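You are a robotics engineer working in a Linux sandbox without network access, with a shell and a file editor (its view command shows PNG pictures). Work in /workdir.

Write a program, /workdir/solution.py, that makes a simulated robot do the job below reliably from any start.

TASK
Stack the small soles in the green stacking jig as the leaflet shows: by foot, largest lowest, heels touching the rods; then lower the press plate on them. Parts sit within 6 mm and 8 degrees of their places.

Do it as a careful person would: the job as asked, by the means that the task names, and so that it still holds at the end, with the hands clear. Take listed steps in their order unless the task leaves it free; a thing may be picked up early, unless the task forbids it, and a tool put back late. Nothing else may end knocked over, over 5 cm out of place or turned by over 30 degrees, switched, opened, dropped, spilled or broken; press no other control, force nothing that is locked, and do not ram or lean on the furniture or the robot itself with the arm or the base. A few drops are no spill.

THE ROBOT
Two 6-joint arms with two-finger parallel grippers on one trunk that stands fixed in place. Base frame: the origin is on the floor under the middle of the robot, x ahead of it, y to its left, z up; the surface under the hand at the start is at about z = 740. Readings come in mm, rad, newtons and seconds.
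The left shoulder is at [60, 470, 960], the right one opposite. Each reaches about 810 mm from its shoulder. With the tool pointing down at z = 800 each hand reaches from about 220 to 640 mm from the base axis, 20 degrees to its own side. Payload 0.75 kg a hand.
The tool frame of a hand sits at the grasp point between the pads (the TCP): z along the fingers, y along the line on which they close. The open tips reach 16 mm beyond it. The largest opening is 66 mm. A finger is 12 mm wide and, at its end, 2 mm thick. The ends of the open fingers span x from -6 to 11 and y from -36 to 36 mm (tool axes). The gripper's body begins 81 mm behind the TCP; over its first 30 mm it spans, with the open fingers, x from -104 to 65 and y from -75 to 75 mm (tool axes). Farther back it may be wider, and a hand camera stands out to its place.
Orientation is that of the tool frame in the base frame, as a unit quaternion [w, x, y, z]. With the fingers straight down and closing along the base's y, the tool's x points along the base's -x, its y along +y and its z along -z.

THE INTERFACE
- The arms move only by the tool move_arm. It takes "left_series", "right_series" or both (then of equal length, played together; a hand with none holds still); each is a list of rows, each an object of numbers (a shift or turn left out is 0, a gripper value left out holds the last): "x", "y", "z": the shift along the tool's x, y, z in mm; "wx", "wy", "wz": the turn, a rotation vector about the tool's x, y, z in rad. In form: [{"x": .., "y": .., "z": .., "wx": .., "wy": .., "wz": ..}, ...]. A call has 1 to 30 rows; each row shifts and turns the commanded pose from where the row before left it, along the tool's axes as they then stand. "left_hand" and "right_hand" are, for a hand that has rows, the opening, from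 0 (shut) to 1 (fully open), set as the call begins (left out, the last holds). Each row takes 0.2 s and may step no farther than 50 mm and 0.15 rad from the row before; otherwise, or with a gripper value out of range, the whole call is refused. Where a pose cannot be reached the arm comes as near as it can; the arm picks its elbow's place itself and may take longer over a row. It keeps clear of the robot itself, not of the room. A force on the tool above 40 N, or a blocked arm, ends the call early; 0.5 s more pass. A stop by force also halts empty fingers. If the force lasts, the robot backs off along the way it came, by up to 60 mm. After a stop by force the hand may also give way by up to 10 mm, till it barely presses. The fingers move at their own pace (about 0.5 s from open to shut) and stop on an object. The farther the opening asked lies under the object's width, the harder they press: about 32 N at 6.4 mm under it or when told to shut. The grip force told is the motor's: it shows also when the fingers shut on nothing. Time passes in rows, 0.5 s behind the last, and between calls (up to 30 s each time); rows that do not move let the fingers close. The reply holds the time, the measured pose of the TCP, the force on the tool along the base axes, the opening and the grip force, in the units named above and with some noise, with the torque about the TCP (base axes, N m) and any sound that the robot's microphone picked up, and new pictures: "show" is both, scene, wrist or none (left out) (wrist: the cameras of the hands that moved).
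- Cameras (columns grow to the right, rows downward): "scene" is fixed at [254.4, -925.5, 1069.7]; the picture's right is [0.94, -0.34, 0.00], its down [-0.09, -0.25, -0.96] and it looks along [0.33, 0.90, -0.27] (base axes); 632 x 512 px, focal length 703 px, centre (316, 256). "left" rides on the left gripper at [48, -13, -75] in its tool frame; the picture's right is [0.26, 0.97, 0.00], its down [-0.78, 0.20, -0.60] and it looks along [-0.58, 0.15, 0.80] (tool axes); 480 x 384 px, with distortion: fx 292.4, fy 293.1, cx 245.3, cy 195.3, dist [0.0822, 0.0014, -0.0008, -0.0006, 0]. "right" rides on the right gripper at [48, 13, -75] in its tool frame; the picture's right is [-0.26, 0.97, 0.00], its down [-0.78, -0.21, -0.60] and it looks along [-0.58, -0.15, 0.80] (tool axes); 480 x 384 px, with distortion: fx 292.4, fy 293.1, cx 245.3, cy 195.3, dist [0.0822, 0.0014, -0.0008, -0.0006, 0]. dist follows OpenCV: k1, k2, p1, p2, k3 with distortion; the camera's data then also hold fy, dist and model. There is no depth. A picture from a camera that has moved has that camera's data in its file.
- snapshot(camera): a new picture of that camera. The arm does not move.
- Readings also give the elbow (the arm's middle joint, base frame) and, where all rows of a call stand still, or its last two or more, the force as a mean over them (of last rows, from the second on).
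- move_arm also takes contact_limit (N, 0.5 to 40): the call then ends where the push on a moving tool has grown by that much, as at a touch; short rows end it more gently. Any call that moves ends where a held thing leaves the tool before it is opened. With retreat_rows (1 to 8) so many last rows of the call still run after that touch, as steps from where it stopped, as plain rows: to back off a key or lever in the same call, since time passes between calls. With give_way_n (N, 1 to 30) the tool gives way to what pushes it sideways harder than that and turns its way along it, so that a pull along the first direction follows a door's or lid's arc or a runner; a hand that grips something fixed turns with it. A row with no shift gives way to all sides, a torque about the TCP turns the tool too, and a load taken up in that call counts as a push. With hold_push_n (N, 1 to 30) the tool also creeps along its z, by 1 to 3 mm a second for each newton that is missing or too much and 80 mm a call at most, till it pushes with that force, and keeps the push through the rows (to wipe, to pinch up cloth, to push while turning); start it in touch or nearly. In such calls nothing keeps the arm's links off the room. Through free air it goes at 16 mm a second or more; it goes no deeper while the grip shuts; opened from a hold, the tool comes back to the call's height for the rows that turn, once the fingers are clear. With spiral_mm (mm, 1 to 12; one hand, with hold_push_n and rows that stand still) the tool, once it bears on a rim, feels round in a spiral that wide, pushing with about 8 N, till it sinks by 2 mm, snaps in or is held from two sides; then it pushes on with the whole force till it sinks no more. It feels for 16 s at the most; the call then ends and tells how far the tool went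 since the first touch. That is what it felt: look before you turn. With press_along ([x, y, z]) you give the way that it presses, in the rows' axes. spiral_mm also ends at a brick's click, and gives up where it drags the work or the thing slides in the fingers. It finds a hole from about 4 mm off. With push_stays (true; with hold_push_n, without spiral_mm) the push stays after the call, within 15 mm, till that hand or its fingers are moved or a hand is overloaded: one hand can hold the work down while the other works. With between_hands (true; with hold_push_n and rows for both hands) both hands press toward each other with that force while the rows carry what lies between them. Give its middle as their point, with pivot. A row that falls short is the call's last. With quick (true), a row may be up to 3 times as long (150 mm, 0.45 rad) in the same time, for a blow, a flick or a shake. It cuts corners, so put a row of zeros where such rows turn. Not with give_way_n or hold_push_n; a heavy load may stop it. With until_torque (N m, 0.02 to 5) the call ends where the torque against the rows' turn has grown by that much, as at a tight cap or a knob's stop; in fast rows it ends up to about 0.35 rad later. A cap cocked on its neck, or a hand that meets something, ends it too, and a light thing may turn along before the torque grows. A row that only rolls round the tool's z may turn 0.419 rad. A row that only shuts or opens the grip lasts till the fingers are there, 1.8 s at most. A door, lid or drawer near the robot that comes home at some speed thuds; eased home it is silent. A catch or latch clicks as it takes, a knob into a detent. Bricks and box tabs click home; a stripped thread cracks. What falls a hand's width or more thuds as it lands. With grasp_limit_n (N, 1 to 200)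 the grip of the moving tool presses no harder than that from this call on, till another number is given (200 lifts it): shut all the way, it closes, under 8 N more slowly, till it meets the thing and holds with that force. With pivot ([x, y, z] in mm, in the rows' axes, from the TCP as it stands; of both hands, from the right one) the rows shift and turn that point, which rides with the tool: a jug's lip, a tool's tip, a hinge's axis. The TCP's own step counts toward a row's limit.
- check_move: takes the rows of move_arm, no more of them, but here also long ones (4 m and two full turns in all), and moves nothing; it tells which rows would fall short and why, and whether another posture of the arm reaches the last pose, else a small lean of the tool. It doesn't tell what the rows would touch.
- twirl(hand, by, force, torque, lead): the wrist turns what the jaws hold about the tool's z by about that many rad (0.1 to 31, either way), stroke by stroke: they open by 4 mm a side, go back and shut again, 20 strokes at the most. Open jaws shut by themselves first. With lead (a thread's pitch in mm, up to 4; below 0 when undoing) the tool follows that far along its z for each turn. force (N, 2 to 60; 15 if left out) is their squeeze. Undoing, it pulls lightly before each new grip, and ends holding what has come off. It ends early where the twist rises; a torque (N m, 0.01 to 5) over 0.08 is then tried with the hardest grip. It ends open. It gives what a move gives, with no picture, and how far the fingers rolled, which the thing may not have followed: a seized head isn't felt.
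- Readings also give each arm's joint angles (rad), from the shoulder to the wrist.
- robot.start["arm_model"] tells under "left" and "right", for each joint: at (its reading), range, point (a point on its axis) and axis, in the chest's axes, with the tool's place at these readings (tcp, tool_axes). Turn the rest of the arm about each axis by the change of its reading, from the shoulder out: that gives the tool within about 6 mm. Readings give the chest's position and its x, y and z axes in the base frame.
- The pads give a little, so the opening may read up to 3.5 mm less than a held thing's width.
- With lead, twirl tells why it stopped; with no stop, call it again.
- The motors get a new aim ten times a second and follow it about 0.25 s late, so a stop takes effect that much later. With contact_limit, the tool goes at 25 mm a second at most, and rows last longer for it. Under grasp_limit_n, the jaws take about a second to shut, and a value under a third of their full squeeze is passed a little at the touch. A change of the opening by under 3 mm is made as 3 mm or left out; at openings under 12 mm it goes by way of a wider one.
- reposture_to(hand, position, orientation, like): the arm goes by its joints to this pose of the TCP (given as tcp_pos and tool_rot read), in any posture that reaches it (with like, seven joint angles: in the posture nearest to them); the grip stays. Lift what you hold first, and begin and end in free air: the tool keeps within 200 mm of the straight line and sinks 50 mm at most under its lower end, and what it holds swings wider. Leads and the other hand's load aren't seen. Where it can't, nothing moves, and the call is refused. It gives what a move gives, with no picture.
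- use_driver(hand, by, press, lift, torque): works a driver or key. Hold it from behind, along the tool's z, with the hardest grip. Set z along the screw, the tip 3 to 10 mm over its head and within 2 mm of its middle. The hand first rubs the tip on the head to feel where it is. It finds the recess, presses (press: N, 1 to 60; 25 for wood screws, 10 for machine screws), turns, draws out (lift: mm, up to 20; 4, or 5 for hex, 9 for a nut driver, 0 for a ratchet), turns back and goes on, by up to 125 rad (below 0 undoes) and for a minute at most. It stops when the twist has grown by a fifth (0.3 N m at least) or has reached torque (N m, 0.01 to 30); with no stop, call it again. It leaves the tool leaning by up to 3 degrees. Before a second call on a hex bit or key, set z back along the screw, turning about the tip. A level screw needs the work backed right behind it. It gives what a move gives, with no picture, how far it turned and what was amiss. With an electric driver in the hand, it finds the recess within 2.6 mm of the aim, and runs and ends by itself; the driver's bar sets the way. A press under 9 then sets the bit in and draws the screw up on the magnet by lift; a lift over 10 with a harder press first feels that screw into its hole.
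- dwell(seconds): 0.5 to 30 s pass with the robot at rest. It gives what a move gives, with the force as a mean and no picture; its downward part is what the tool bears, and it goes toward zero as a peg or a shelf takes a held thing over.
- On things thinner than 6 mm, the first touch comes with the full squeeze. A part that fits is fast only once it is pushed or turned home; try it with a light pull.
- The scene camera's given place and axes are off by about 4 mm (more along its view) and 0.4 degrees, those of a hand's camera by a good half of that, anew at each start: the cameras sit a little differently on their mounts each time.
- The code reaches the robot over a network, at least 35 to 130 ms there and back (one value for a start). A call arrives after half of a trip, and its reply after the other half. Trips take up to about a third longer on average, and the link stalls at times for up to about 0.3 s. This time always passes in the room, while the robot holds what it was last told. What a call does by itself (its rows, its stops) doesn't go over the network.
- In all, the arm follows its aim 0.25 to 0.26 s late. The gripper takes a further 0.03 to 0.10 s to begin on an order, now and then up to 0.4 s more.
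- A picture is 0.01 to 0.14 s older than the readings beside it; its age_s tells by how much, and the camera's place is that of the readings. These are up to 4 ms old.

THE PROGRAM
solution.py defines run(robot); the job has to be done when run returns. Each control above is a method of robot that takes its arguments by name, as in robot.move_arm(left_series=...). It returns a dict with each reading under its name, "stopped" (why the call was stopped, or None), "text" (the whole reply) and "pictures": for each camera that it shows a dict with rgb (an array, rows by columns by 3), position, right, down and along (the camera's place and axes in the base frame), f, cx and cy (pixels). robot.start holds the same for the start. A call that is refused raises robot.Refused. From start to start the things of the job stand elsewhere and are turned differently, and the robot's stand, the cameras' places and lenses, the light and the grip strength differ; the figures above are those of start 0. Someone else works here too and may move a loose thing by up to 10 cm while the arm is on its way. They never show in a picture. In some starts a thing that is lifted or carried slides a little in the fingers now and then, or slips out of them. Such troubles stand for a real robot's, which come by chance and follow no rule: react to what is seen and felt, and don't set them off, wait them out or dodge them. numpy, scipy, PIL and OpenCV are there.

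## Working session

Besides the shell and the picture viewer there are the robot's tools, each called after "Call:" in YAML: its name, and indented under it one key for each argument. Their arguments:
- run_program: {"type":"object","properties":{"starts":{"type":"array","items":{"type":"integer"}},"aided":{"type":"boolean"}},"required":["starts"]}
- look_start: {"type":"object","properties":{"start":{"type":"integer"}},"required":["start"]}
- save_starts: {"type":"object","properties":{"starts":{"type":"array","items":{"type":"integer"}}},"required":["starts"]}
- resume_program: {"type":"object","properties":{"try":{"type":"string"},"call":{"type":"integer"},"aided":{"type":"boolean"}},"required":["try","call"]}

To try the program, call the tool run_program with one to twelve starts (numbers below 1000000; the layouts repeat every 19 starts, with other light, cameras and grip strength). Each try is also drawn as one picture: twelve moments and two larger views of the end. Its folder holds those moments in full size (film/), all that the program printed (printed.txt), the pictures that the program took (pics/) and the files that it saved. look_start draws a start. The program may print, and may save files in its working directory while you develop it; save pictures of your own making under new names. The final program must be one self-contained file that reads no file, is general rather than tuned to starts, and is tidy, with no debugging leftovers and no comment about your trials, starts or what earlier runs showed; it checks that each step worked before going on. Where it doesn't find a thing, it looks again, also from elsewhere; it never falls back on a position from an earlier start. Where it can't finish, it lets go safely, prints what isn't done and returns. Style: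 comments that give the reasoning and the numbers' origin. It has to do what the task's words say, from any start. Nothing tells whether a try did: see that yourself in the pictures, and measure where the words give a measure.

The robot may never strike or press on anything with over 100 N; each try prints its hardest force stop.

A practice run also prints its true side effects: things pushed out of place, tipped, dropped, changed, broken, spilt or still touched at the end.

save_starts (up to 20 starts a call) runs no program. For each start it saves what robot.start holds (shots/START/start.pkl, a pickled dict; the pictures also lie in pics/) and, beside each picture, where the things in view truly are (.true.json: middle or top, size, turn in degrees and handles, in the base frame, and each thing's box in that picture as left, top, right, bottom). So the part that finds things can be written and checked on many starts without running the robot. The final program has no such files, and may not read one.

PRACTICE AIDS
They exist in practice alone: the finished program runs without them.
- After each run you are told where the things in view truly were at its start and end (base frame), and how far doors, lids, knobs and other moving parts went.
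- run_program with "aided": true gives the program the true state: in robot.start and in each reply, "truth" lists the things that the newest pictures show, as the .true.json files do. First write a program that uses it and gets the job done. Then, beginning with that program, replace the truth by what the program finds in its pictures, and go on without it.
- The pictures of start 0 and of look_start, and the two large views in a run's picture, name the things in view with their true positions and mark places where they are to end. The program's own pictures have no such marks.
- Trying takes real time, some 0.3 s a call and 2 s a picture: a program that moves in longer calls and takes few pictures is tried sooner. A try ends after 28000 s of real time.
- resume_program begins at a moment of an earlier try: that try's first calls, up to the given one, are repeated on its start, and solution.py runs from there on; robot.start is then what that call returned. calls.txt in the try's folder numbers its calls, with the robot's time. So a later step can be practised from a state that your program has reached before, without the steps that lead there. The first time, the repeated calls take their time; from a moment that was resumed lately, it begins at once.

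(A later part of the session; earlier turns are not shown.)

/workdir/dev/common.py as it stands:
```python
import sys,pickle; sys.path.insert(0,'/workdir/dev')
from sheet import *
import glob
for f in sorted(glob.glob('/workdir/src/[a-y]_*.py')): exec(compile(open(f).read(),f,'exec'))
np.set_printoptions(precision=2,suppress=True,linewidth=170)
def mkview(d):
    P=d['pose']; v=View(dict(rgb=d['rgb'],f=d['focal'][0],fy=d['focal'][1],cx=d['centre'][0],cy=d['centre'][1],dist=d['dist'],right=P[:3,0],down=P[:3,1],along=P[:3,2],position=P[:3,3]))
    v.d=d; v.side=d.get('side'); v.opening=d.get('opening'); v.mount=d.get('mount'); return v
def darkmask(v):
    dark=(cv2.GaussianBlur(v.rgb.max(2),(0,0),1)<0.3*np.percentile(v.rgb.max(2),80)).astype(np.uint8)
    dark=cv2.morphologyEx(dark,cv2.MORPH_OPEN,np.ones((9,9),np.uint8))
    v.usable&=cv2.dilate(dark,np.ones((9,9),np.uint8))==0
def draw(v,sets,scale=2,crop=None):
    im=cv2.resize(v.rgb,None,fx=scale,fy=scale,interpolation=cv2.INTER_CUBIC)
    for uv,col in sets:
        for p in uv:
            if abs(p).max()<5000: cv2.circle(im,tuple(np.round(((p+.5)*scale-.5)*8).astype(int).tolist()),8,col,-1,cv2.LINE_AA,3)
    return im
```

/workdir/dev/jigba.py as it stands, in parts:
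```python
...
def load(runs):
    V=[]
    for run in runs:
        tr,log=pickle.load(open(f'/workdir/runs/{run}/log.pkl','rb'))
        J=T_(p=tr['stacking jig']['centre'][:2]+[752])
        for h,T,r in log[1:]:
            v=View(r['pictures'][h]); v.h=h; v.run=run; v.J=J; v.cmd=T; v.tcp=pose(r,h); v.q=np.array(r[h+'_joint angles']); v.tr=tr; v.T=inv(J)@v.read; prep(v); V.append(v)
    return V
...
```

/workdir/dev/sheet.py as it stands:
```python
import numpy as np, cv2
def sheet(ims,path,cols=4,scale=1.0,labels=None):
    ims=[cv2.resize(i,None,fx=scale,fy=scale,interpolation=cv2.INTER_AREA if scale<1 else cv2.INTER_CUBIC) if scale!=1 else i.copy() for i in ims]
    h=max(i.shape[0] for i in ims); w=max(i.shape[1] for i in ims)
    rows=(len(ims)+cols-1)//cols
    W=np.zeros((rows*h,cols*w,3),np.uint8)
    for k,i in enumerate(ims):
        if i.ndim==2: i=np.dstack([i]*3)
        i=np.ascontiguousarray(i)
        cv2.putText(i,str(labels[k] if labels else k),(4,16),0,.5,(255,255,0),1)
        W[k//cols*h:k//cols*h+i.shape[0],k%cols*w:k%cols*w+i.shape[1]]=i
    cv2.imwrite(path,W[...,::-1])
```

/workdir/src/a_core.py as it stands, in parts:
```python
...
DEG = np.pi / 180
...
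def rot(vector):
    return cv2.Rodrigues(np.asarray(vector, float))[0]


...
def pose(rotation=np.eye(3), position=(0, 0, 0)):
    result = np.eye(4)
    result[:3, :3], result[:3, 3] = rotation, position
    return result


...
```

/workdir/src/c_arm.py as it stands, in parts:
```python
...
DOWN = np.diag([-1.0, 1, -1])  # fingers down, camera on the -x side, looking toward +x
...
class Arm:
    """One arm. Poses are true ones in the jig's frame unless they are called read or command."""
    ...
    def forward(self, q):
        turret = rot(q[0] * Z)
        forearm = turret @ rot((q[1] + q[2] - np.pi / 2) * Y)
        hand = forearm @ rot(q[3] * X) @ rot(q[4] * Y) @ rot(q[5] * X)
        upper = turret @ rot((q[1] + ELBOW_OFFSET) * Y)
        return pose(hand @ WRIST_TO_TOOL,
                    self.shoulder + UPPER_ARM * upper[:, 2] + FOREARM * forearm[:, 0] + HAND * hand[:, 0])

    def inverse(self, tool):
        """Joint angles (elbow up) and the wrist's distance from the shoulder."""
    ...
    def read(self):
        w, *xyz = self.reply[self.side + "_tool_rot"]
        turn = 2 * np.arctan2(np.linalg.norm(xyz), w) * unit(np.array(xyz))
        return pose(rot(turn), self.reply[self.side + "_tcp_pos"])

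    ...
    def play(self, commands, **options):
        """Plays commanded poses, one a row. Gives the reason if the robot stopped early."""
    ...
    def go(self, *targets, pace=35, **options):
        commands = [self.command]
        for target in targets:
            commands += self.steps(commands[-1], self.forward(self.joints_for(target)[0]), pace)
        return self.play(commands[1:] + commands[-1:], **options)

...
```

View /workdir/start0/pics/000_scene.png

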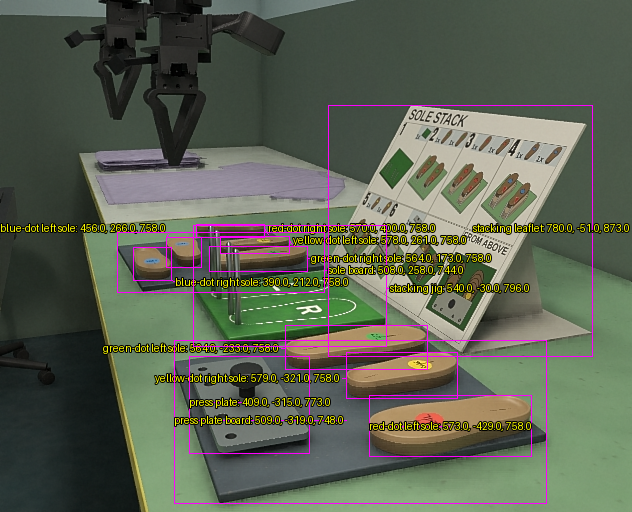

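View /workdir/v/wr.png

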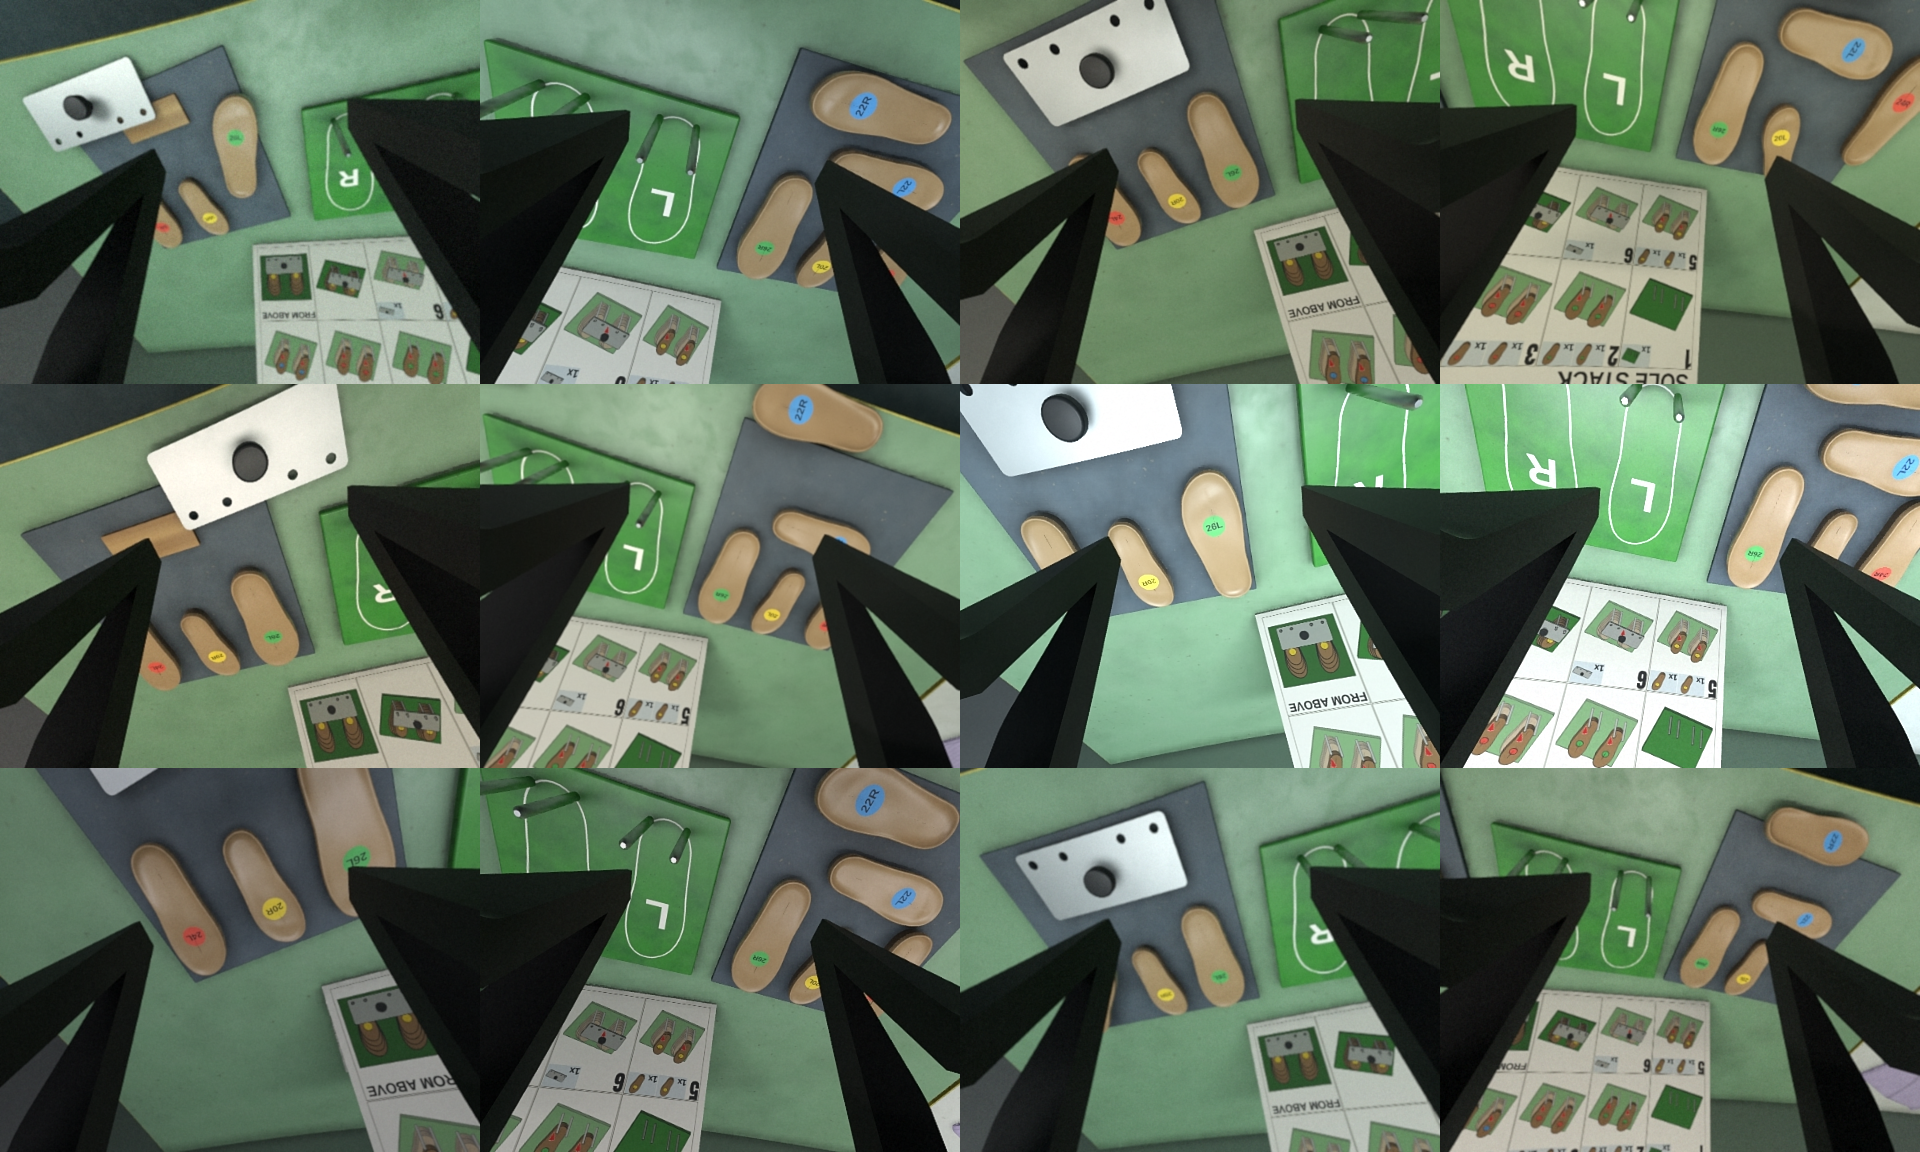

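```bash
cd /workdir && python3 -c "
import json,glob,numpy as np
for n in range(19):
    T={}
    for f in sorted(glob.glob(f'shots/{n}/pics/*.true.json')):
        d=json.load(open(f))
        if n==0 and 'scene' in f: print(json.dumps(d)[:1500])
        L=d if isinstance(d,list) else d.get('things',d)
        for t in L: T[t['name']]=t
    j=np.array(T['stacking jig']['centre'][:2]+[754])
    print(n,j[:2],' | '.join('%s %d,%d,%d/%d'%((k[0]+k.split()[1][0].upper() if 'sole' in k and 'dot' in k else 'P'),*(np.array(t['centre'])-j),(t['yaw']+90+180)%360-180) for k,t in sorted(T.items()) if ('dot' in k or 'plate' in k)))
"
```

```text
{"time_s": 0.0, "things": [{"name": "red-dot right sole", "centre": [570.0, 400.0, 758.0], "size": [59.0, 155.0, 19.0], "yaw": 36.0, "tilt": 7, "foot_top_z": [738.0, 778.0], "box": [196, 224, 264, 237]}, {"name": "yellow-dot left sole", "centre": [578.0, 261.0, 758.0], "size": [49.0, 129.0, 19.0], "yaw": -91.0, "tilt": 0, "foot_top_z": [749.0, 768.0], "box": [220, 236, 289, 253]}, {"name": "green-dot right sole", "centre": [564.0, 173.0, 758.0], "size": [64.0, 169.0, 19.0], "yaw": -89.0, "tilt": 0, "foot_top_z": [749.0, 768.0], "box": [209, 246, 307, 271]}, {"name": "blue-dot left sole", "centre": [456.0, 266.0, 758.0], "size": [54.0, 142.0, 19.0], "yaw": -1.0, "tilt": 0, "foot_top_z": [749.0, 768.0], "box": [166, 237, 201, 267]}, {"name": "green-dot left sole", "centre": [564.0, -233.0, 758.0], "size": [64.0, 169.0, 19.0], "yaw": -90.0, "tilt": 0, "foot_top_z": [749.0, 768.0], "box": [285, 325, 427, 369]}, {"name": "yellow-dot right sole", "centre": [579.0, -321.0, 758.0], "size": [49.0, 129.0, 19.0], "yaw": -87.0, "tilt": 0, "foot_top_z": [749.0, 768.0], "box": [346, 352, 457, 398]}, {"name": "red-dot left sole", "centre": [573.0, -429.0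, 758.0], "size": [59.0, 155.0, 19.0], "yaw": 89.0, "tilt": 0, "foot_top_z": [749.0, 768.0], "box": [369, 395, 531, 456]}, {"name": "blue-dot right sole", "centre": [390.0, 212.0, 758.0], "size": [54.0, 142.0, 19.0], "yaw": -178.0, "tilt": 0, "foot_top_z": [749.0, 768.0], "box": [133, 247, 171, 280]}, {"name": "press plate", "centre": [409.0
0 [540. -30.] bL -84,296,4/89 | bR -150,242,4/-88 | gL 24,-203,4/0 | gR 24,203,4/1 | P -131,-285,19/-2 | P -31,-289,-6/-2 | rL 33,-399,4/179 | rR 30,430,4/126 | yL 38,291,4/-1 | yR 39,-291,4/3
1 [490.  20.] bL -82,295,4/86 | bR -150,244,4/-91 | gL -65,-214,4/172 | gR 22,197,4/-2 | P -170,-405,13/-173 | P -36,-311,-6/9 | rL 35,-391,4/6 | rR 27,375,4/3 | yL 40,285,4/-4 | yR 33,-300,4/14
2 [490. -30.] bL -87,303,4/87 | bR -181,246,4/-76 | gL 59,-173,4/-1 | gR 19,207,4/-1 | P -117,-234,19/162 | P -40,-290,-6/0 | rL 18,-380,4/-3 | rR 21,385,4/4 | yL 81,308,4/2 | yR 30,-290,4/5
3 [540.  20.] bL -92,300,4/86 | bR -160,250,4/-91 | gL 12,-204,4/1 | gR 12,202,4/-2 | P -152,-265,19/-11 | P -42,-290,-6/-1 | rL 15,-382,4/-4 | rR 5,433,4/82 | yL 30,290,4/-4 | yR 28,-291,4/4
4 [490. -80.] bL -92,300,4/86 | bR -160,250,4/-91 | gL 29,-191,4/0 | gR 12,202,4/-2 | P -187,-259,11/178 | P -27,-277,-6/-2 | rL 44,-406,4/162 | rR 41,411,4/139 | yL 30,290,4/-4 | yR 43,-280,4/3
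5 [540.  20.] bL -88,304,4/85 | bR -157,255,4/-92 | gL 19,-197,4/-4 | gR 13,204,4/-3 | P -152,-330,18/-171 | P -41,-279,-6/-6 | rL 7,-375,4/-9 | rR 23,382,4/2 | yL 33,291,4/-5 | yR 28,-286,4/-1
6 [540.  20.] bL -92,300,4/86 | bR -160,250,4/-91 | gL 14,-189,4/3 | gR 12,202,4/-2 | P -137,-279,19/1 | P -37,-277,-6/1 | rL 50,-387,4/-146 | rR 18,380,4/3 | yL 30,290,4/-4 | yR 33,-276,4/6
7 [490.  20.] bL -92,300,4/86 | bR -160,250,4/-91 | gL 16,-198,4/179 | gR 12,203,4/-2 | P -142,-349,19/14 | P -33,-322,-6/4 | rL 32,-408,4/1 | rR 18,381,4/3 | yL 30,290,4/-4 | yR 37,-316,4/9
8 [440. 120.] bL -92,300,4/86 | bR -160,250,4/-91 | gL 22,-207,4/7 | gR 12,202,4/-2 | P -122,-307,19/5 | P -23,-299,-6/5 | rL 43,-384,4/2 | rR -25,422,4/176 | yL 49,299,4/-159 | yR 47,-292,4/10
9 [490.  70.] bL -80,297,4/90 | bR -144,242,4/-87 | gL 10,-220,4/175 | gR 31,206,4/2 | P -134,-381,17/15 | P -33,-303,-6/-1 | rL 23,-395,4/-4 | rR 25,384,4/7 | yL 43,295,4/0 | yR 37,-305,4/4
10 [540.  70.] bL -92,293,4/85 | bR -214,223,0/-89 | gL 19,-207,4/4 | gR 11,194,4/-3 | P -178,-169,12/-176 | P -30,-297,-6/2 | rL 31,-385,4/-1 | rR 19,372,4/2 | yL 30,281,4/-5 | yR 40,-294,4/7
11 [490.  20.] bL -82,295,4/89 | bR -148,242,4/-88 | gL 19,-206,4/-2 | gR 26,202,4/1 | P -174,-129,11/-8 | P -40,-290,-6/-4 | rL 14,-409,4/28 | rR -8,428,4/92 | yL 40,290,4/-1 | yR 30,-295,4/1
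12 [440. 120.] bL -77,301,4/89 | bR -142,247,4/-88 | gL 25,-219,4/-180 | gR 33,210,4/1 | P -141,-305,19/-5 | P -42,-314,-6/-5 | rL 9,-409,4/-8 | rR 28,388,4/6 | yL 45,298,4/-1 | yR 28,-320,4/0
13 [490.  20.] bL -92,298,4/84 | bR -162,250,4/-93 | gL 29,-227,4/-6 | gR 8,196,4/-4 | P -173,-377,16/-166 | P -34,-307,-6/-8 | rL 12,-404,4/-11 | rR 21,373,4/1 | yL 67,281,4/-169 | yR 36,-316,4/-3
14 [490. -30.] bL -92,300,4/86 | bR -160,250,4/-91 | gL 21,-187,4/177 | gR 12,202,4/-2 | P -139,-293,19/2 | P -39,-291,-6/2 | rL 19,-409,4/-15 | rR 18,380,4/3 | yL 30,290,4/-4 | yR 31,-288,4/7
15 [440.  20.] bL -81,302,4/82 | bR -152,256,4/-95 | gL -2,-210,4/11 | gR 16,198,4/-6 | P -138,-321,19/9 | P -39,-305,-6/9 | rL 33,-384,4/6 | rR 33,375,4/-1 | yL 40,284,4/-8 | yR 30,-293,4/14
16 [540. -30.] bL -89,302,4/83 | bR -160,256,4/-94 | gL 17,-195,4/0 | gR 9,198,4/-5 | P -195,-309,12/176 | P -39,-280,-6/-2 | rL 15,-373,4/-5 | rR 25,375,4/0 | yL 32,284,4/-7 | yR 40,-277,4/-4
17 [490.  20.] bL -76,297,4/80 | bR -183,272,3/87 | gL 25,-199,4/4 | gR 17,189,4/-8 | P -125,-291,19/2 | P -25,-288,-6/2 | rL 50,-394,4/153 | rR 36,416,4/76 | yL 44,274,4/-10 | yR 45,-286,4/7
18 [490.  20.] bL -87,297,4/83 | bR -158,251,4/-94 | gL 12,-202,4/2 | gR 11,194,4/-5 | P -157,-384,15/153 | P -40,-290,-6/0 | rL 33,-414,4/-170 | rR 26,371,4/0 | yL 34,280,4/-7 | yR 30,-290,4/5
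```

View /workdir/v/leaf.png

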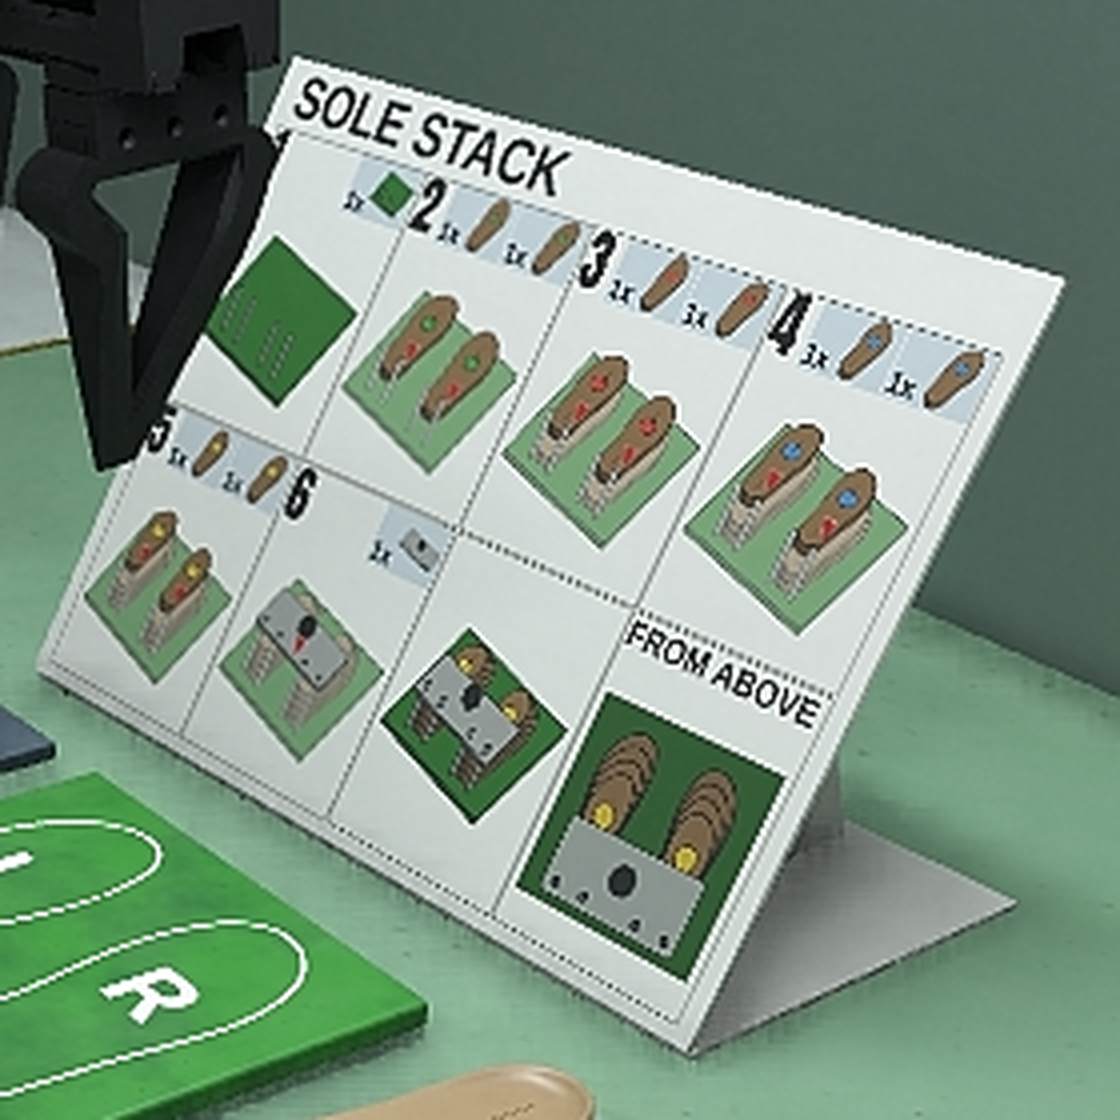

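```bash
cd /workdir && cat > /tmp/a.py <<'E'
exec(open('/workdir/dev/common.py').read())
tr,j,log=pickle.load(open('/workdir/runs/005_start7/log.pkl','rb'))
print([(i,k) for i,(k,d) in enumerate(log)])
idx=list(range(0,len(log),max(1,len(log)//16)))[:16]
sheet([log[i][1]['rgb'] for i in idx],'v/a.png',4,0.8,[str(i)+log[i][0] for i in idx])
E
python3 /tmp/a.py | cut -c1-600; cat runs/005_start7/calls.txt | head -5; ls runs/005_start7
```

```text
[(0, 'green-dot right sole'), (1, 'green-dot right sole'), (2, 'green-dot right sole'), (3, 'green-dot right sole'), (4, 'green-dot right sole'), (5, 'green-dot right sole'), (6, 'green-dot right sole'), (7, 'green-dot right sole'), (8, 'green-dot right sole'), (9, 'green-dot right sole'), (10, 'green-dot right sole'), (11, 'green-dot right sole'), (12, 'green-dot right sole'), (13, 'green-dot right sole'), (14, 'yellow-dot left sole'), (15, 'yellow-dot left sole'), (16, 'yellow-dot left sole'), (17, 'yellow-dot left sole'), (18, 'yellow-dot left sole'), (19, 'yellow-dot left sole'), (20, 'yel
1 2.8 s move_arm
2 5.0 s move_arm
3 8.4 s move_arm
4 9.3 s move_arm
5 9.4 s snapshot
calls.txt
film
film.png
log.pkl
pics
printed.txt
solution.py
```

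View /workdir/v/a.png

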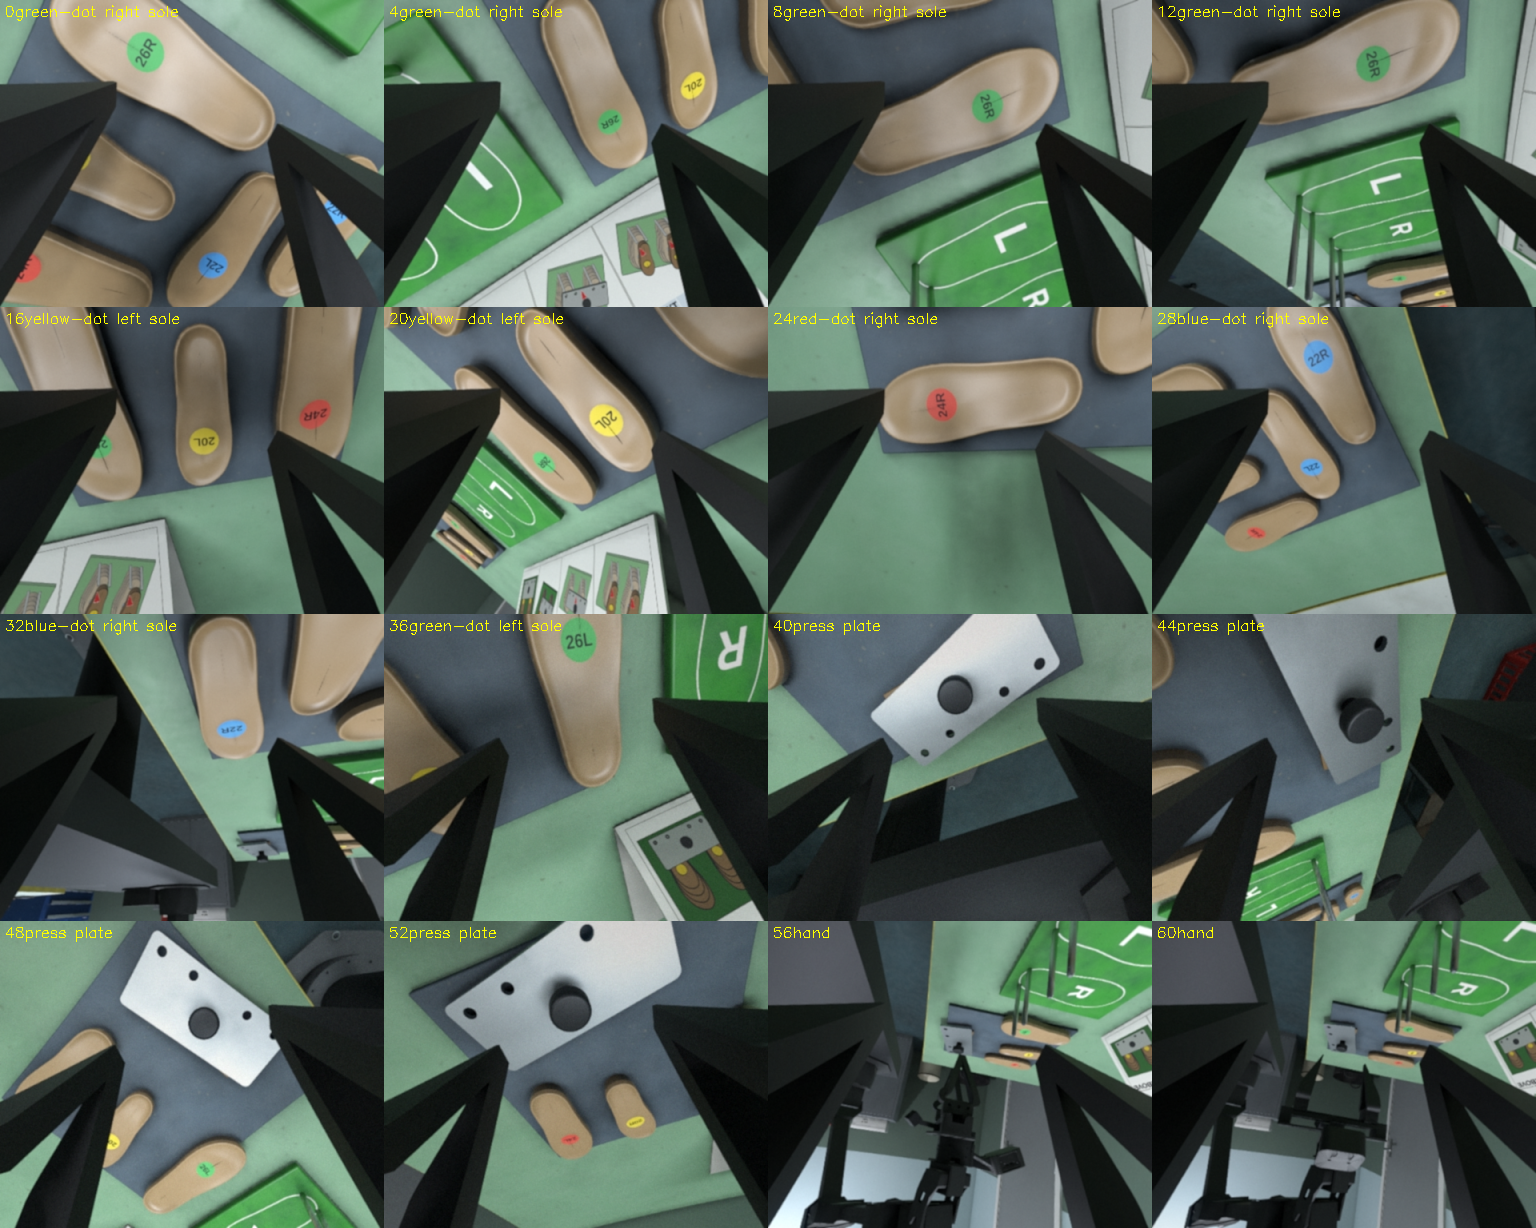

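```bash
cd /workdir && cat > dev/exp_fric.py <<'E'

import pickle
def tl(p,yaw=0,pitch=0,roll=0): return pose(rot(yaw*DEG*Z)@DOWN@rot(pitch*DEG*Y)@rot(roll*DEG*X),p)
def run(robot):
    rng=np.random.default_rng(1); log=[]
    A={h:Arm(robot,h) for h in ('left','right')}
    for a in A.values():
        a.park=tl(np.array([280,420*a.sign,1020])); a.go(a.park)
    for a in A.values():
        for p,yaw,pit in [((480,90,900),0,0),((500,60,900),-90*a.sign*-1,0),((350,300,900),0,0),((520,380,900),0,0)]:
            T=tl(np.array(p)*[1,a.sign,1],yaw,pit); a.go(T)
            q0=a.inverse(a.command)[0]; q=q0.copy()
            for k in range(30):
                s=[.03,.01,.004][k//10]
                q=q+rng.uniform(-s,s,6)*[1,1,1,2,2,2]-(.3*(q-q0) if k<10 else 0)
                a.play([a.forward(q)]*(1+k%2*2))
                r1=a.inverse(a.read())[0]; t1=a.reply['time_s']; r2=None
                if k%5==4:
                    a.reply=robot.dwell(seconds=2); r2=a.inverse(a.read())[0]
                log.append((a.side,k,q.copy(),r1,r2,a.reply[a.side+'_joint angles'],a.reply[a.side+'_force'],t1))
        a.go(a.park)
    pickle.dump(log,open('log.pkl','wb'))
E
cat src/a_core.py src/b_jig.py src/c_arm.py dev/exp_fric.py > solution.py
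```

```text
(no output)
```

Call:
run_program:
  starts: [0,7]
  aided: true

```text
start 0: the program crashed; ended at 71 s after 51 calls; force stops 0; side effects: none; picture: runs/006_start0/film.png
truly, at the start (base frame, mm): red-dot right sole middle [570.0, 400.0, 758.0], turned 36.0 degrees; yellow-dot left sole middle [578.0, 261.0, 758.0], turned -91.0 degrees; green-dot right sole middle [564.0, 173.0, 758.0], turned -89.0 degrees; blue-dot left sole middle [456.0, 266.0, 758.0], turned -1.0 degrees; green-dot left sole middle [564.0, -233.0, 758.0], turned -90.0 degrees; yellow-dot right sole middle [579.0, -321.0, 758.0], turned -87.0 degrees; red-dot left sole middle [573.0, -429.0, 758.0], turned 89.0 degrees; blue-dot right sole middle [390.0, 212.0, 758.0], turned -178.0 degrees; press plate middle [409.0, -315.0, 773.0], turned -92.0 degrees; press plate board middle [509.0, -319.0, 748.0], turned -92.0 degrees; stacking jig middle [540.0, -30.0, 796.0], turned -90.0 degrees; sole board middle [508.0, 258.0, 744.0], turned -87.0 degrees; stacking leaflet middle [780.0, -51.0, 873.0], turned -89.0 degrees
truly, at the end (base frame, mm): red-dot right sole middle [570.0, 400.0, 758.0], turned 36.0 degrees; yellow-dot left sole middle [578.0, 261.0, 758.0], turned -91.0 degrees; green-dot right sole middle [564.0, 173.0, 758.0], turned -89.0 degrees; blue-dot left sole middle [456.0, 266.0, 758.0], turned -1.0 degrees; green-dot left sole middle [564.0, -233.0, 758.0], turned -90.0 degrees; yellow-dot right sole middle [579.0, -321.0, 758.0], turned -87.0 degrees; red-dot left sole middle [573.0, -429.0, 758.0], turned 89.0 degrees; blue-dot right sole middle [390.0, 212.0, 758.0], turned -178.0 degrees; press plate middle [409.0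, -315.0, 773.0], turned -92.0 degrees; stacking jig middle [540.0, -30.0, 796.0], turned -90.0 degrees; sole board middle [508.0, 258.0, 744.0], turned -87.0 degrees; stacking leaflet middle [780.0, -51.0, 873.0], turned -89.0 degrees; press plate board middle [509.0, -319.0, 748.0], turned -92.0 degrees
Traceback (most recent call last):
  File "solution.py", line 418, in run
    a.play([a.forward(q)]*(1+k%2*2))
    ~~~~~~^^^^^^^^^^^^^^^^^^^^^^^^^^
  File "solution.py", line 389, in play
    self.reply = self.robot.move_arm(**{self.side + "_series": rows}, **options)
                 ~~~~~~~~~~~~~~~~~~~^^^^^^^^^^^^^^^^^^^^^^^^^^^^^^^^^^^^^^^^^^^^
Refused: row 1 steps farther than a row can; nothing moved

start 7: the program crashed; ended at 68 s after 51 calls; force stops 0; side effects: none; picture: runs/006_start7/film.png
truly, at the start (base frame, mm): red-dot right sole middle [508.0, 401.0, 758.0], turned -87.0 degrees; yellow-dot left sole middle [520.0, 310.0, 758.0], turned -94.0 degrees; green-dot right sole middle [502.0, 223.0, 758.0], turned -92.0 degrees; blue-dot left sole middle [398.0, 320.0, 758.0], turned -4.0 degrees; green-dot left sole middle [506.0, -178.0, 758.0], turned 89.0 degrees; yellow-dot right sole middle [527.0, -296.0, 758.0], turned -81.0 degrees; red-dot left sole middle [522.0, -388.0, 758.0], turned -89.0 degrees; blue-dot right sole middle [330.0, 270.0, 758.0], turned 179.0 degrees; press plate middle [348.0, -329.0, 773.0], turned -76.0 degrees; stacking jig middle [490.0, 20.0, 796.0], turned -90.0 degrees; press plate board middle [457.0, -302.0, 748.0], turned -86.0 degrees; sole board middle [450.0, 310.0, 744.0], turned -90.0 degrees
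truly, at the end (base frame, mm): red-dot right sole middle [508.0, 401.0, 758.0], turned -87.0 degrees; yellow-dot left sole middle [520.0, 310.0, 758.0], turned -94.0 degrees; green-dot right sole middle [502.0, 223.0, 758.0], turned -92.0 degrees; blue-dot left sole middle [398.0, 320.0, 758.0], turned -4.0 degrees; green-dot left sole middle [506.0, -178.0, 758.0], turned 89.0 degrees; yellow-dot right sole middle [527.0, -296.0, 758.0], turned -81.0 degrees; red-dot left sole middle [522.0, -388.0, 758.0], turned -89.0 degrees; blue-dot right sole middle [330.0, 270.0, 758.0], turned 179.0 degrees; press plate middle [348.0, -329.0, 773.0], turned -76.0 degrees; stacking jig middle [490.0, 20.0, 796.0], turned -90.0 degrees; stacking leaflet middle [744.0, 51.0, 873.0], turned -87.0 degrees; sole board middle [450.0, 310.0, 744.0], turned -90.0 degrees; press plate board middle [457.0, -302.0, 748.0], turned -86.0 degrees
Traceback (most recent call last):
  File "solution.py", line 418, in run
    a.play([a.forward(q)]*(1+k%2*2))
    ~~~~~~^^^^^^^^^^^^^^^^^^^^^^^^^^
  File "solution.py", line 389, in play
    self.reply = self.robot.move_arm(**{self.side + "_series": rows}, **options)
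                 ~~~~~~~~~~~~~~~~~~~^^^^^^^^^^^^^^^^^^^^^^^^^^^^^^^^^^^^^^^^^^^^
Refused: row 1 steps farther than a row can; nothing moved
```

```bash
cd /workdir && sed -i 's/a.play(\[a.forward(q)\]\*(1+k%2\*2))/a.play(a.steps(a.command,a.forward(q),40)+[a.forward(q)]*(k%2*2))/' dev/exp_fric.py && cat src/a_core.py src/b_jig.py src/c_arm.py dev/exp_fric.py > solution.py
```

```text
(no output)
```

Call:
run_program:
  starts: [0,7]

```text
start 0: the program ran to its end; ended at 410 s after 300 calls; force stops 0; side effects: none; picture: runs/007_start0/film.png
truly, at the start (base frame, mm): red-dot right sole middle [570.0, 400.0, 758.0], turned 36.0 degrees; yellow-dot left sole middle [578.0, 261.0, 758.0], turned -91.0 degrees; green-dot right sole middle [564.0, 173.0, 758.0], turned -89.0 degrees; blue-dot left sole middle [456.0, 266.0, 758.0], turned -1.0 degrees; green-dot left sole middle [564.0, -233.0, 758.0], turned -90.0 degrees; yellow-dot right sole middle [579.0, -321.0, 758.0], turned -87.0 degrees; red-dot left sole middle [573.0, -429.0, 758.0], turned 89.0 degrees; blue-dot right sole middle [390.0, 212.0, 758.0], turned -178.0 degrees; press plate middle [409.0, -315.0, 773.0], turned -92.0 degrees; press plate board middle [509.0, -319.0, 748.0], turned -92.0 degrees; stacking jig middle [540.0, -30.0, 796.0], turned -90.0 degrees; sole board middle [508.0, 258.0, 744.0], turned -87.0 degrees; stacking leaflet middle [780.0, -51.0, 873.0], turned -89.0 degrees
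truly, at the end (base frame, mm): red-dot right sole middle [570.0, 400.0, 758.0], turned 36.0 degrees; yellow-dot left sole middle [578.0, 261.0, 758.0], turned -91.0 degrees; green-dot right sole middle [564.0, 173.0, 758.0], turned -89.0 degrees; blue-dot left sole middle [456.0, 266.0, 758.0], turned -1.0 degrees; green-dot left sole middle [564.0, -233.0, 758.0], turned -90.0 degrees; yellow-dot right sole middle [579.0, -321.0, 758.0], turned -87.0 degrees; red-dot left sole middle [573.0, -429.0, 758.0], turned 89.0 degrees; blue-dot right sole middle [390.0, 212.0, 758.0], turned -178.0 degrees; press plate middle [409.0, -315.0, 773.0], turned -92.0 degrees; stacking jig middle [540.0, -30.0, 796.0], turned -90.0 degrees; sole board middle [508.0, 258.0, 744.0], turned -87.0 degrees; stacking leaflet middle [780.0, -51.0, 873.0], turned -89.0 degrees; press plate board middle [509.0, -319.0, 748.0], turned -92.0 degrees

start 7: the program ran to its end; ended at 391 s after 300 calls; force stops 0; side effects: none; picture: runs/007_start7/film.png
truly, at the start (base frame, mm): red-dot right sole middle [508.0, 401.0, 758.0], turned -87.0 degrees; yellow-dot left sole middle [520.0, 310.0, 758.0], turned -94.0 degrees; green-dot right sole middle [502.0, 223.0, 758.0], turned -92.0 degrees; blue-dot left sole middle [398.0, 320.0, 758.0], turned -4.0 degrees; green-dot left sole middle [506.0, -178.0, 758.0], turned 89.0 degrees; yellow-dot right sole middle [527.0, -296.0, 758.0], turned -81.0 degrees; red-dot left sole middle [522.0, -388.0, 758.0], turned -89.0 degrees; blue-dot right sole middle [330.0, 270.0, 758.0], turned 179.0 degrees; press plate middle [348.0, -329.0, 773.0], turned -76.0 degrees; stacking jig middle [490.0, 20.0, 796.0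], turned -90.0 degrees; press plate board middle [457.0, -302.0, 748.0], turned -86.0 degrees; sole board middle [450.0, 310.0, 744.0], turned -90.0 degrees
truly, at the end (base frame, mm): red-dot right sole middle [508.0, 401.0, 758.0], turned -87.0 degrees; yellow-dot left sole middle [520.0, 310.0, 758.0], turned -94.0 degrees; green-dot right sole middle [502.0, 223.0, 758.0], turned -92.0 degrees; blue-dot left sole middle [398.0, 320.0, 758.0], turned -4.0 degrees; green-dot left sole middle [506.0, -178.0, 758.0], turned 89.0 degrees; yellow-dot right sole middle [527.0, -296.0, 758.0], turned -81.0 degrees; red-dot left sole middle [522.0, -388.0, 758.0], turned -89.0 degrees; blue-dot right sole middle [330.0, 270.0, 758.0], turned 179.0 degrees; press plate middle [348.0, -329.0, 773.0], turned -76.0 degrees; stacking jig middle [490.0, 20.0, 796.0], turned -90.0 degrees; stacking leaflet middle [744.0, 51.0, 873.0], turned -87.0 degrees; sole board middle [450.0, 310.0, 744.0], turned -90.0 degrees; press plate board middle [457.0, -302.0, 748.0], turned -86.0 degrees
```

```bash
cd /workdir && cat > /tmp/a.py <<'E'
exec(open('/workdir/dev/common.py').read())
import matplotlib; matplotlib.use('Agg'); import matplotlib.pyplot as plt
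fig,ax=plt.subplots(4,6,figsize=(20,12))
for r,(run,side) in enumerate([(a,b) for a in('007_start0','007_start7') for b in('left','right')]):
    L=[l for l in pickle.load(open(f'/workdir/runs/{run}/log.pkl','rb')) if l[0]==side]
    for j in range(6):
        for g in range(4):
            G=L[g*30:g*30+30]; c=np.array([l[2][j] for l in G]); q=np.array([l[3][j] for l in G])
            qq=np.array([l[3][j] if l[4] is None else l[4][j] for l in G])
            ax[r,j].plot(1e3*(q[1:]-qq[:-1]),1e3*(c-q)[1:],'.')
        ax[r,j].grid(); ax[r,j].set_xlim(-25,25)
    print(side,np.round(1e3*np.std([l[4]-l[3] for l in L if l[4] is not None],axis=0),2), np.round(1e3*np.abs([l[4]-l[3] for l in L if l[4] is not None]).max(0),2))
    print(np.round(L[5][3],3),L[5][5])
plt.tight_layout(); plt.savefig('v/a.png',dpi=80)
E
python3 /tmp/a.py
```

```text
Traceback (most recent call last):
  File "/tmp/a.py", line 2, in <module>
    import matplotlib; matplotlib.use('Agg'); import matplotlib.pyplot as plt
    ^^^^^^^^^^^^^^^^^
ModuleNotFoundError: No module named 'matplotlib'
```

View /workdir/v/a.png

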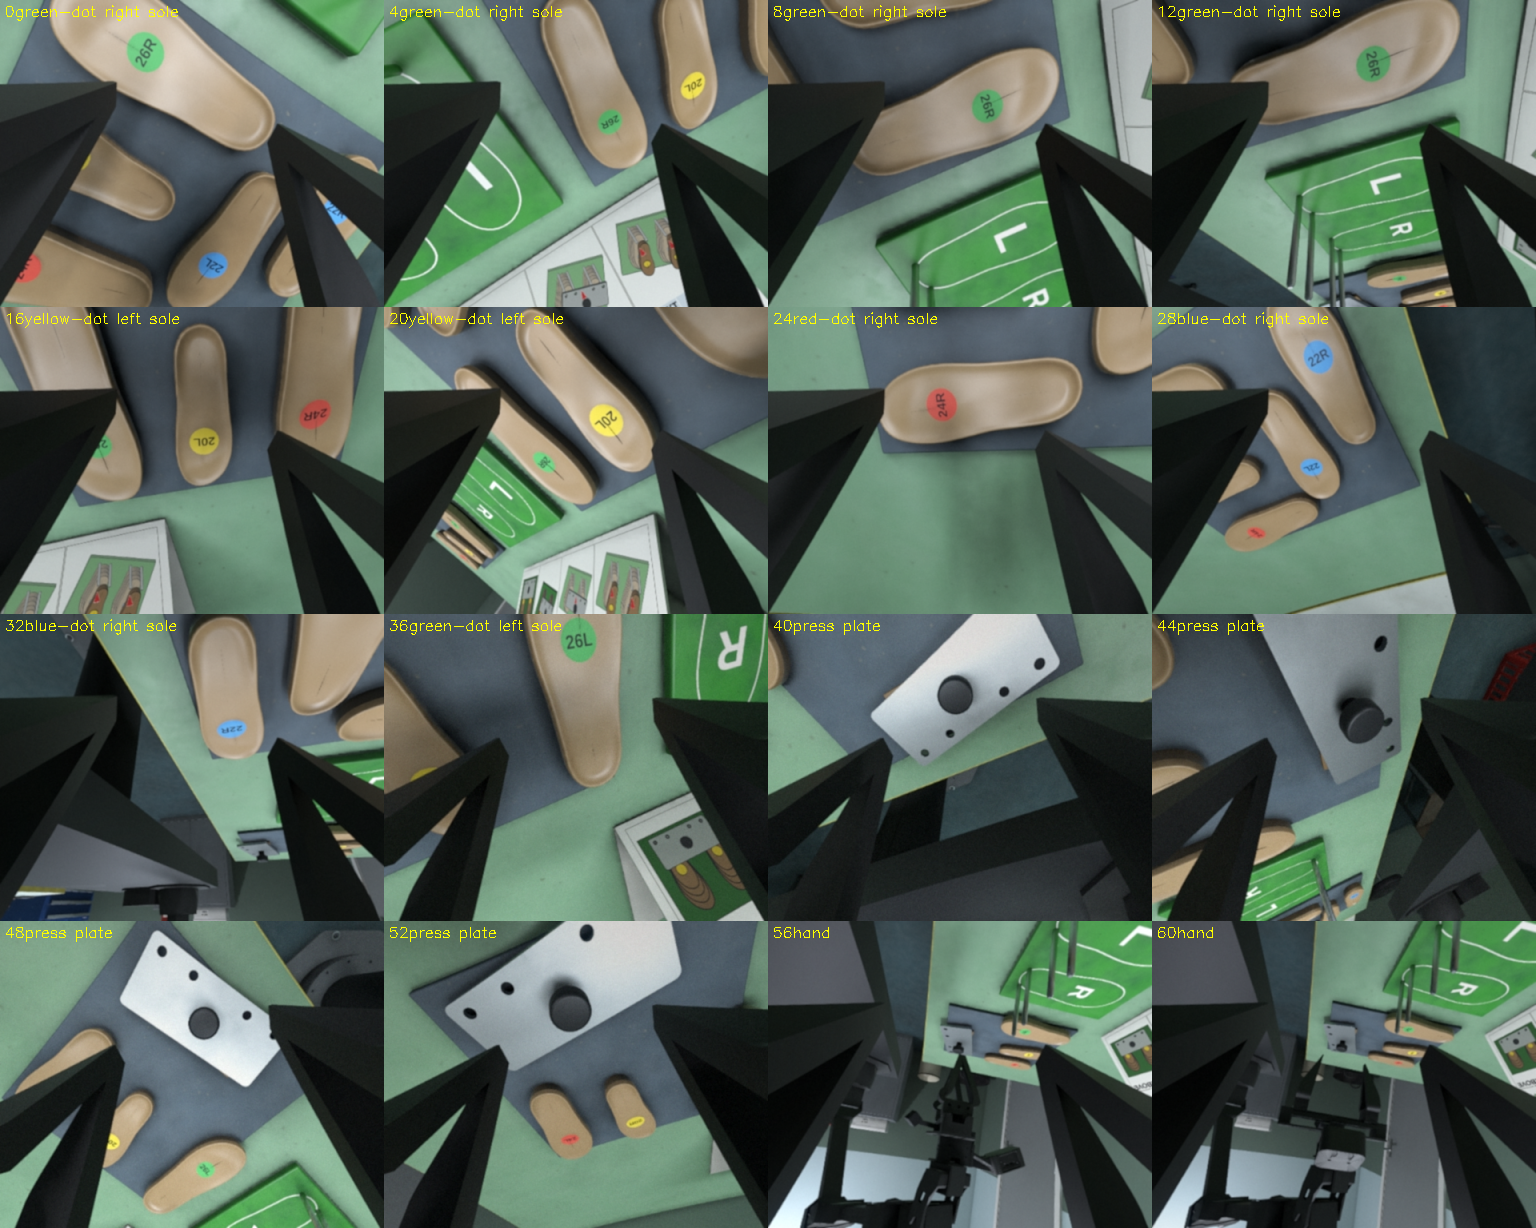

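```bash
cd /workdir && cat >> dev/sheet.py <<'E'
def plot(series,xl,yl,size=(260,220),grid=(5,5),line=False):
    im=np.full((size[1],size[0],3),30,np.uint8); f=lambda x,y:(int((x-xl[0])/(xl[1]-xl[0])*size[0]),int((yl[1]-y)/(yl[1]-yl[0])*size[1]))
    for x in np.arange(np.ceil(xl[0]/grid[0])*grid[0],xl[1],grid[0]): cv2.line(im,f(x,yl[0]),f(x,yl[1]),(60,60,60) if x else (140,140,140))
    for y in np.arange(np.ceil(yl[0]/grid[1])*grid[1],yl[1],grid[1]): cv2.line(im,f(xl[0],y),f(xl[1],y),(60,60,60) if y else (140,140,140))
    for (xs,ys),c in zip(series,[(255,80,80),(80,255,80),(100,150,255),(255,255,80),(255,80,255),(80,255,255)]*5):
        P=[f(x,y) for x,y in zip(xs,ys)]
        for p in P: cv2.circle(im,p,2,c,-1)
        if line: cv2.polylines(im,[np.array(P,np.int32)],False,c)
    cv2.rectangle(im,(0,0),(size[0]-1,size[1]-1),(255,255,255)); return im
E
cat > /tmp/a.py <<'E'
exec(open('/workdir/dev/common.py').read())
ims=[]
for r,(run,side) in enumerate([(a,b) for a in('007_start0','007_start7') for b in('left','right')]):
    L=[l for l in pickle.load(open(f'/workdir/runs/{run}/log.pkl','rb')) if l[0]==side]
    for j in range(6):
        S=[]
        for g in range(4):
            G=L[g*30:g*30+30]; c=np.array([l[2][j] for l in G]); q=np.array([l[3][j] for l in G])
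            qq=np.array([l[3][j] if l[4] is None else l[4][j] for l in G])
            S.append((1e3*(q[1:]-qq[:-1]),1e3*(c-q)[1:]))
        ims.append(plot(S,(-25,25),(-30,30)))
    print(side,np.round(1e3*np.std([l[4]-l[3] for l in L if l[4] is not None],axis=0),2), np.round(1e3*np.abs([l[4]-l[3] for l in L if l[4] is not None]).max(0),2))
    print(np.round(L[5][3],3),L[5][5])
sheet(ims,'v/a.png',6)
E
python3 /tmp/a.py
```

```text
left [ 0.45 11.15 24.82  1.41 12.85  1.06] [ 1.47 25.7  76.98  3.99 37.17  2.17]
[-0.72  0.88  0.75 -0.01  1.5  -0.62] [0.719, 0.876, 0.0, 0.744, 0.012, 1.508, 0.623]
right [0.49 3.28 6.05 1.26 4.09 1.25] [ 1.07  9.25 18.74  3.75 11.65  3.92]
[ 0.74  0.9   0.73 -0.05  1.63  0.74] [0.737, 0.899, 0.0, 0.726, -0.045, 1.635, 0.74]
left [ 0.41  6.68 13.76  1.14  7.53  0.76] [ 1.04 23.56 53.61  2.87 28.05  2.6 ]
[-0.72  0.89  0.72 -0.01  1.52 -0.62] [0.719, 0.89, 0.0, 0.721, 0.012, 1.518, 0.621]
right [0.5  3.81 7.94 0.99 4.7  1.55] [ 1.13 13.68 24.89  2.09 14.76  5.54]
[ 0.73  0.9   0.72 -0.04  1.64  0.73] [0.73, 0.897, 0.0, 0.723, -0.044, 1.641, 0.733]
```

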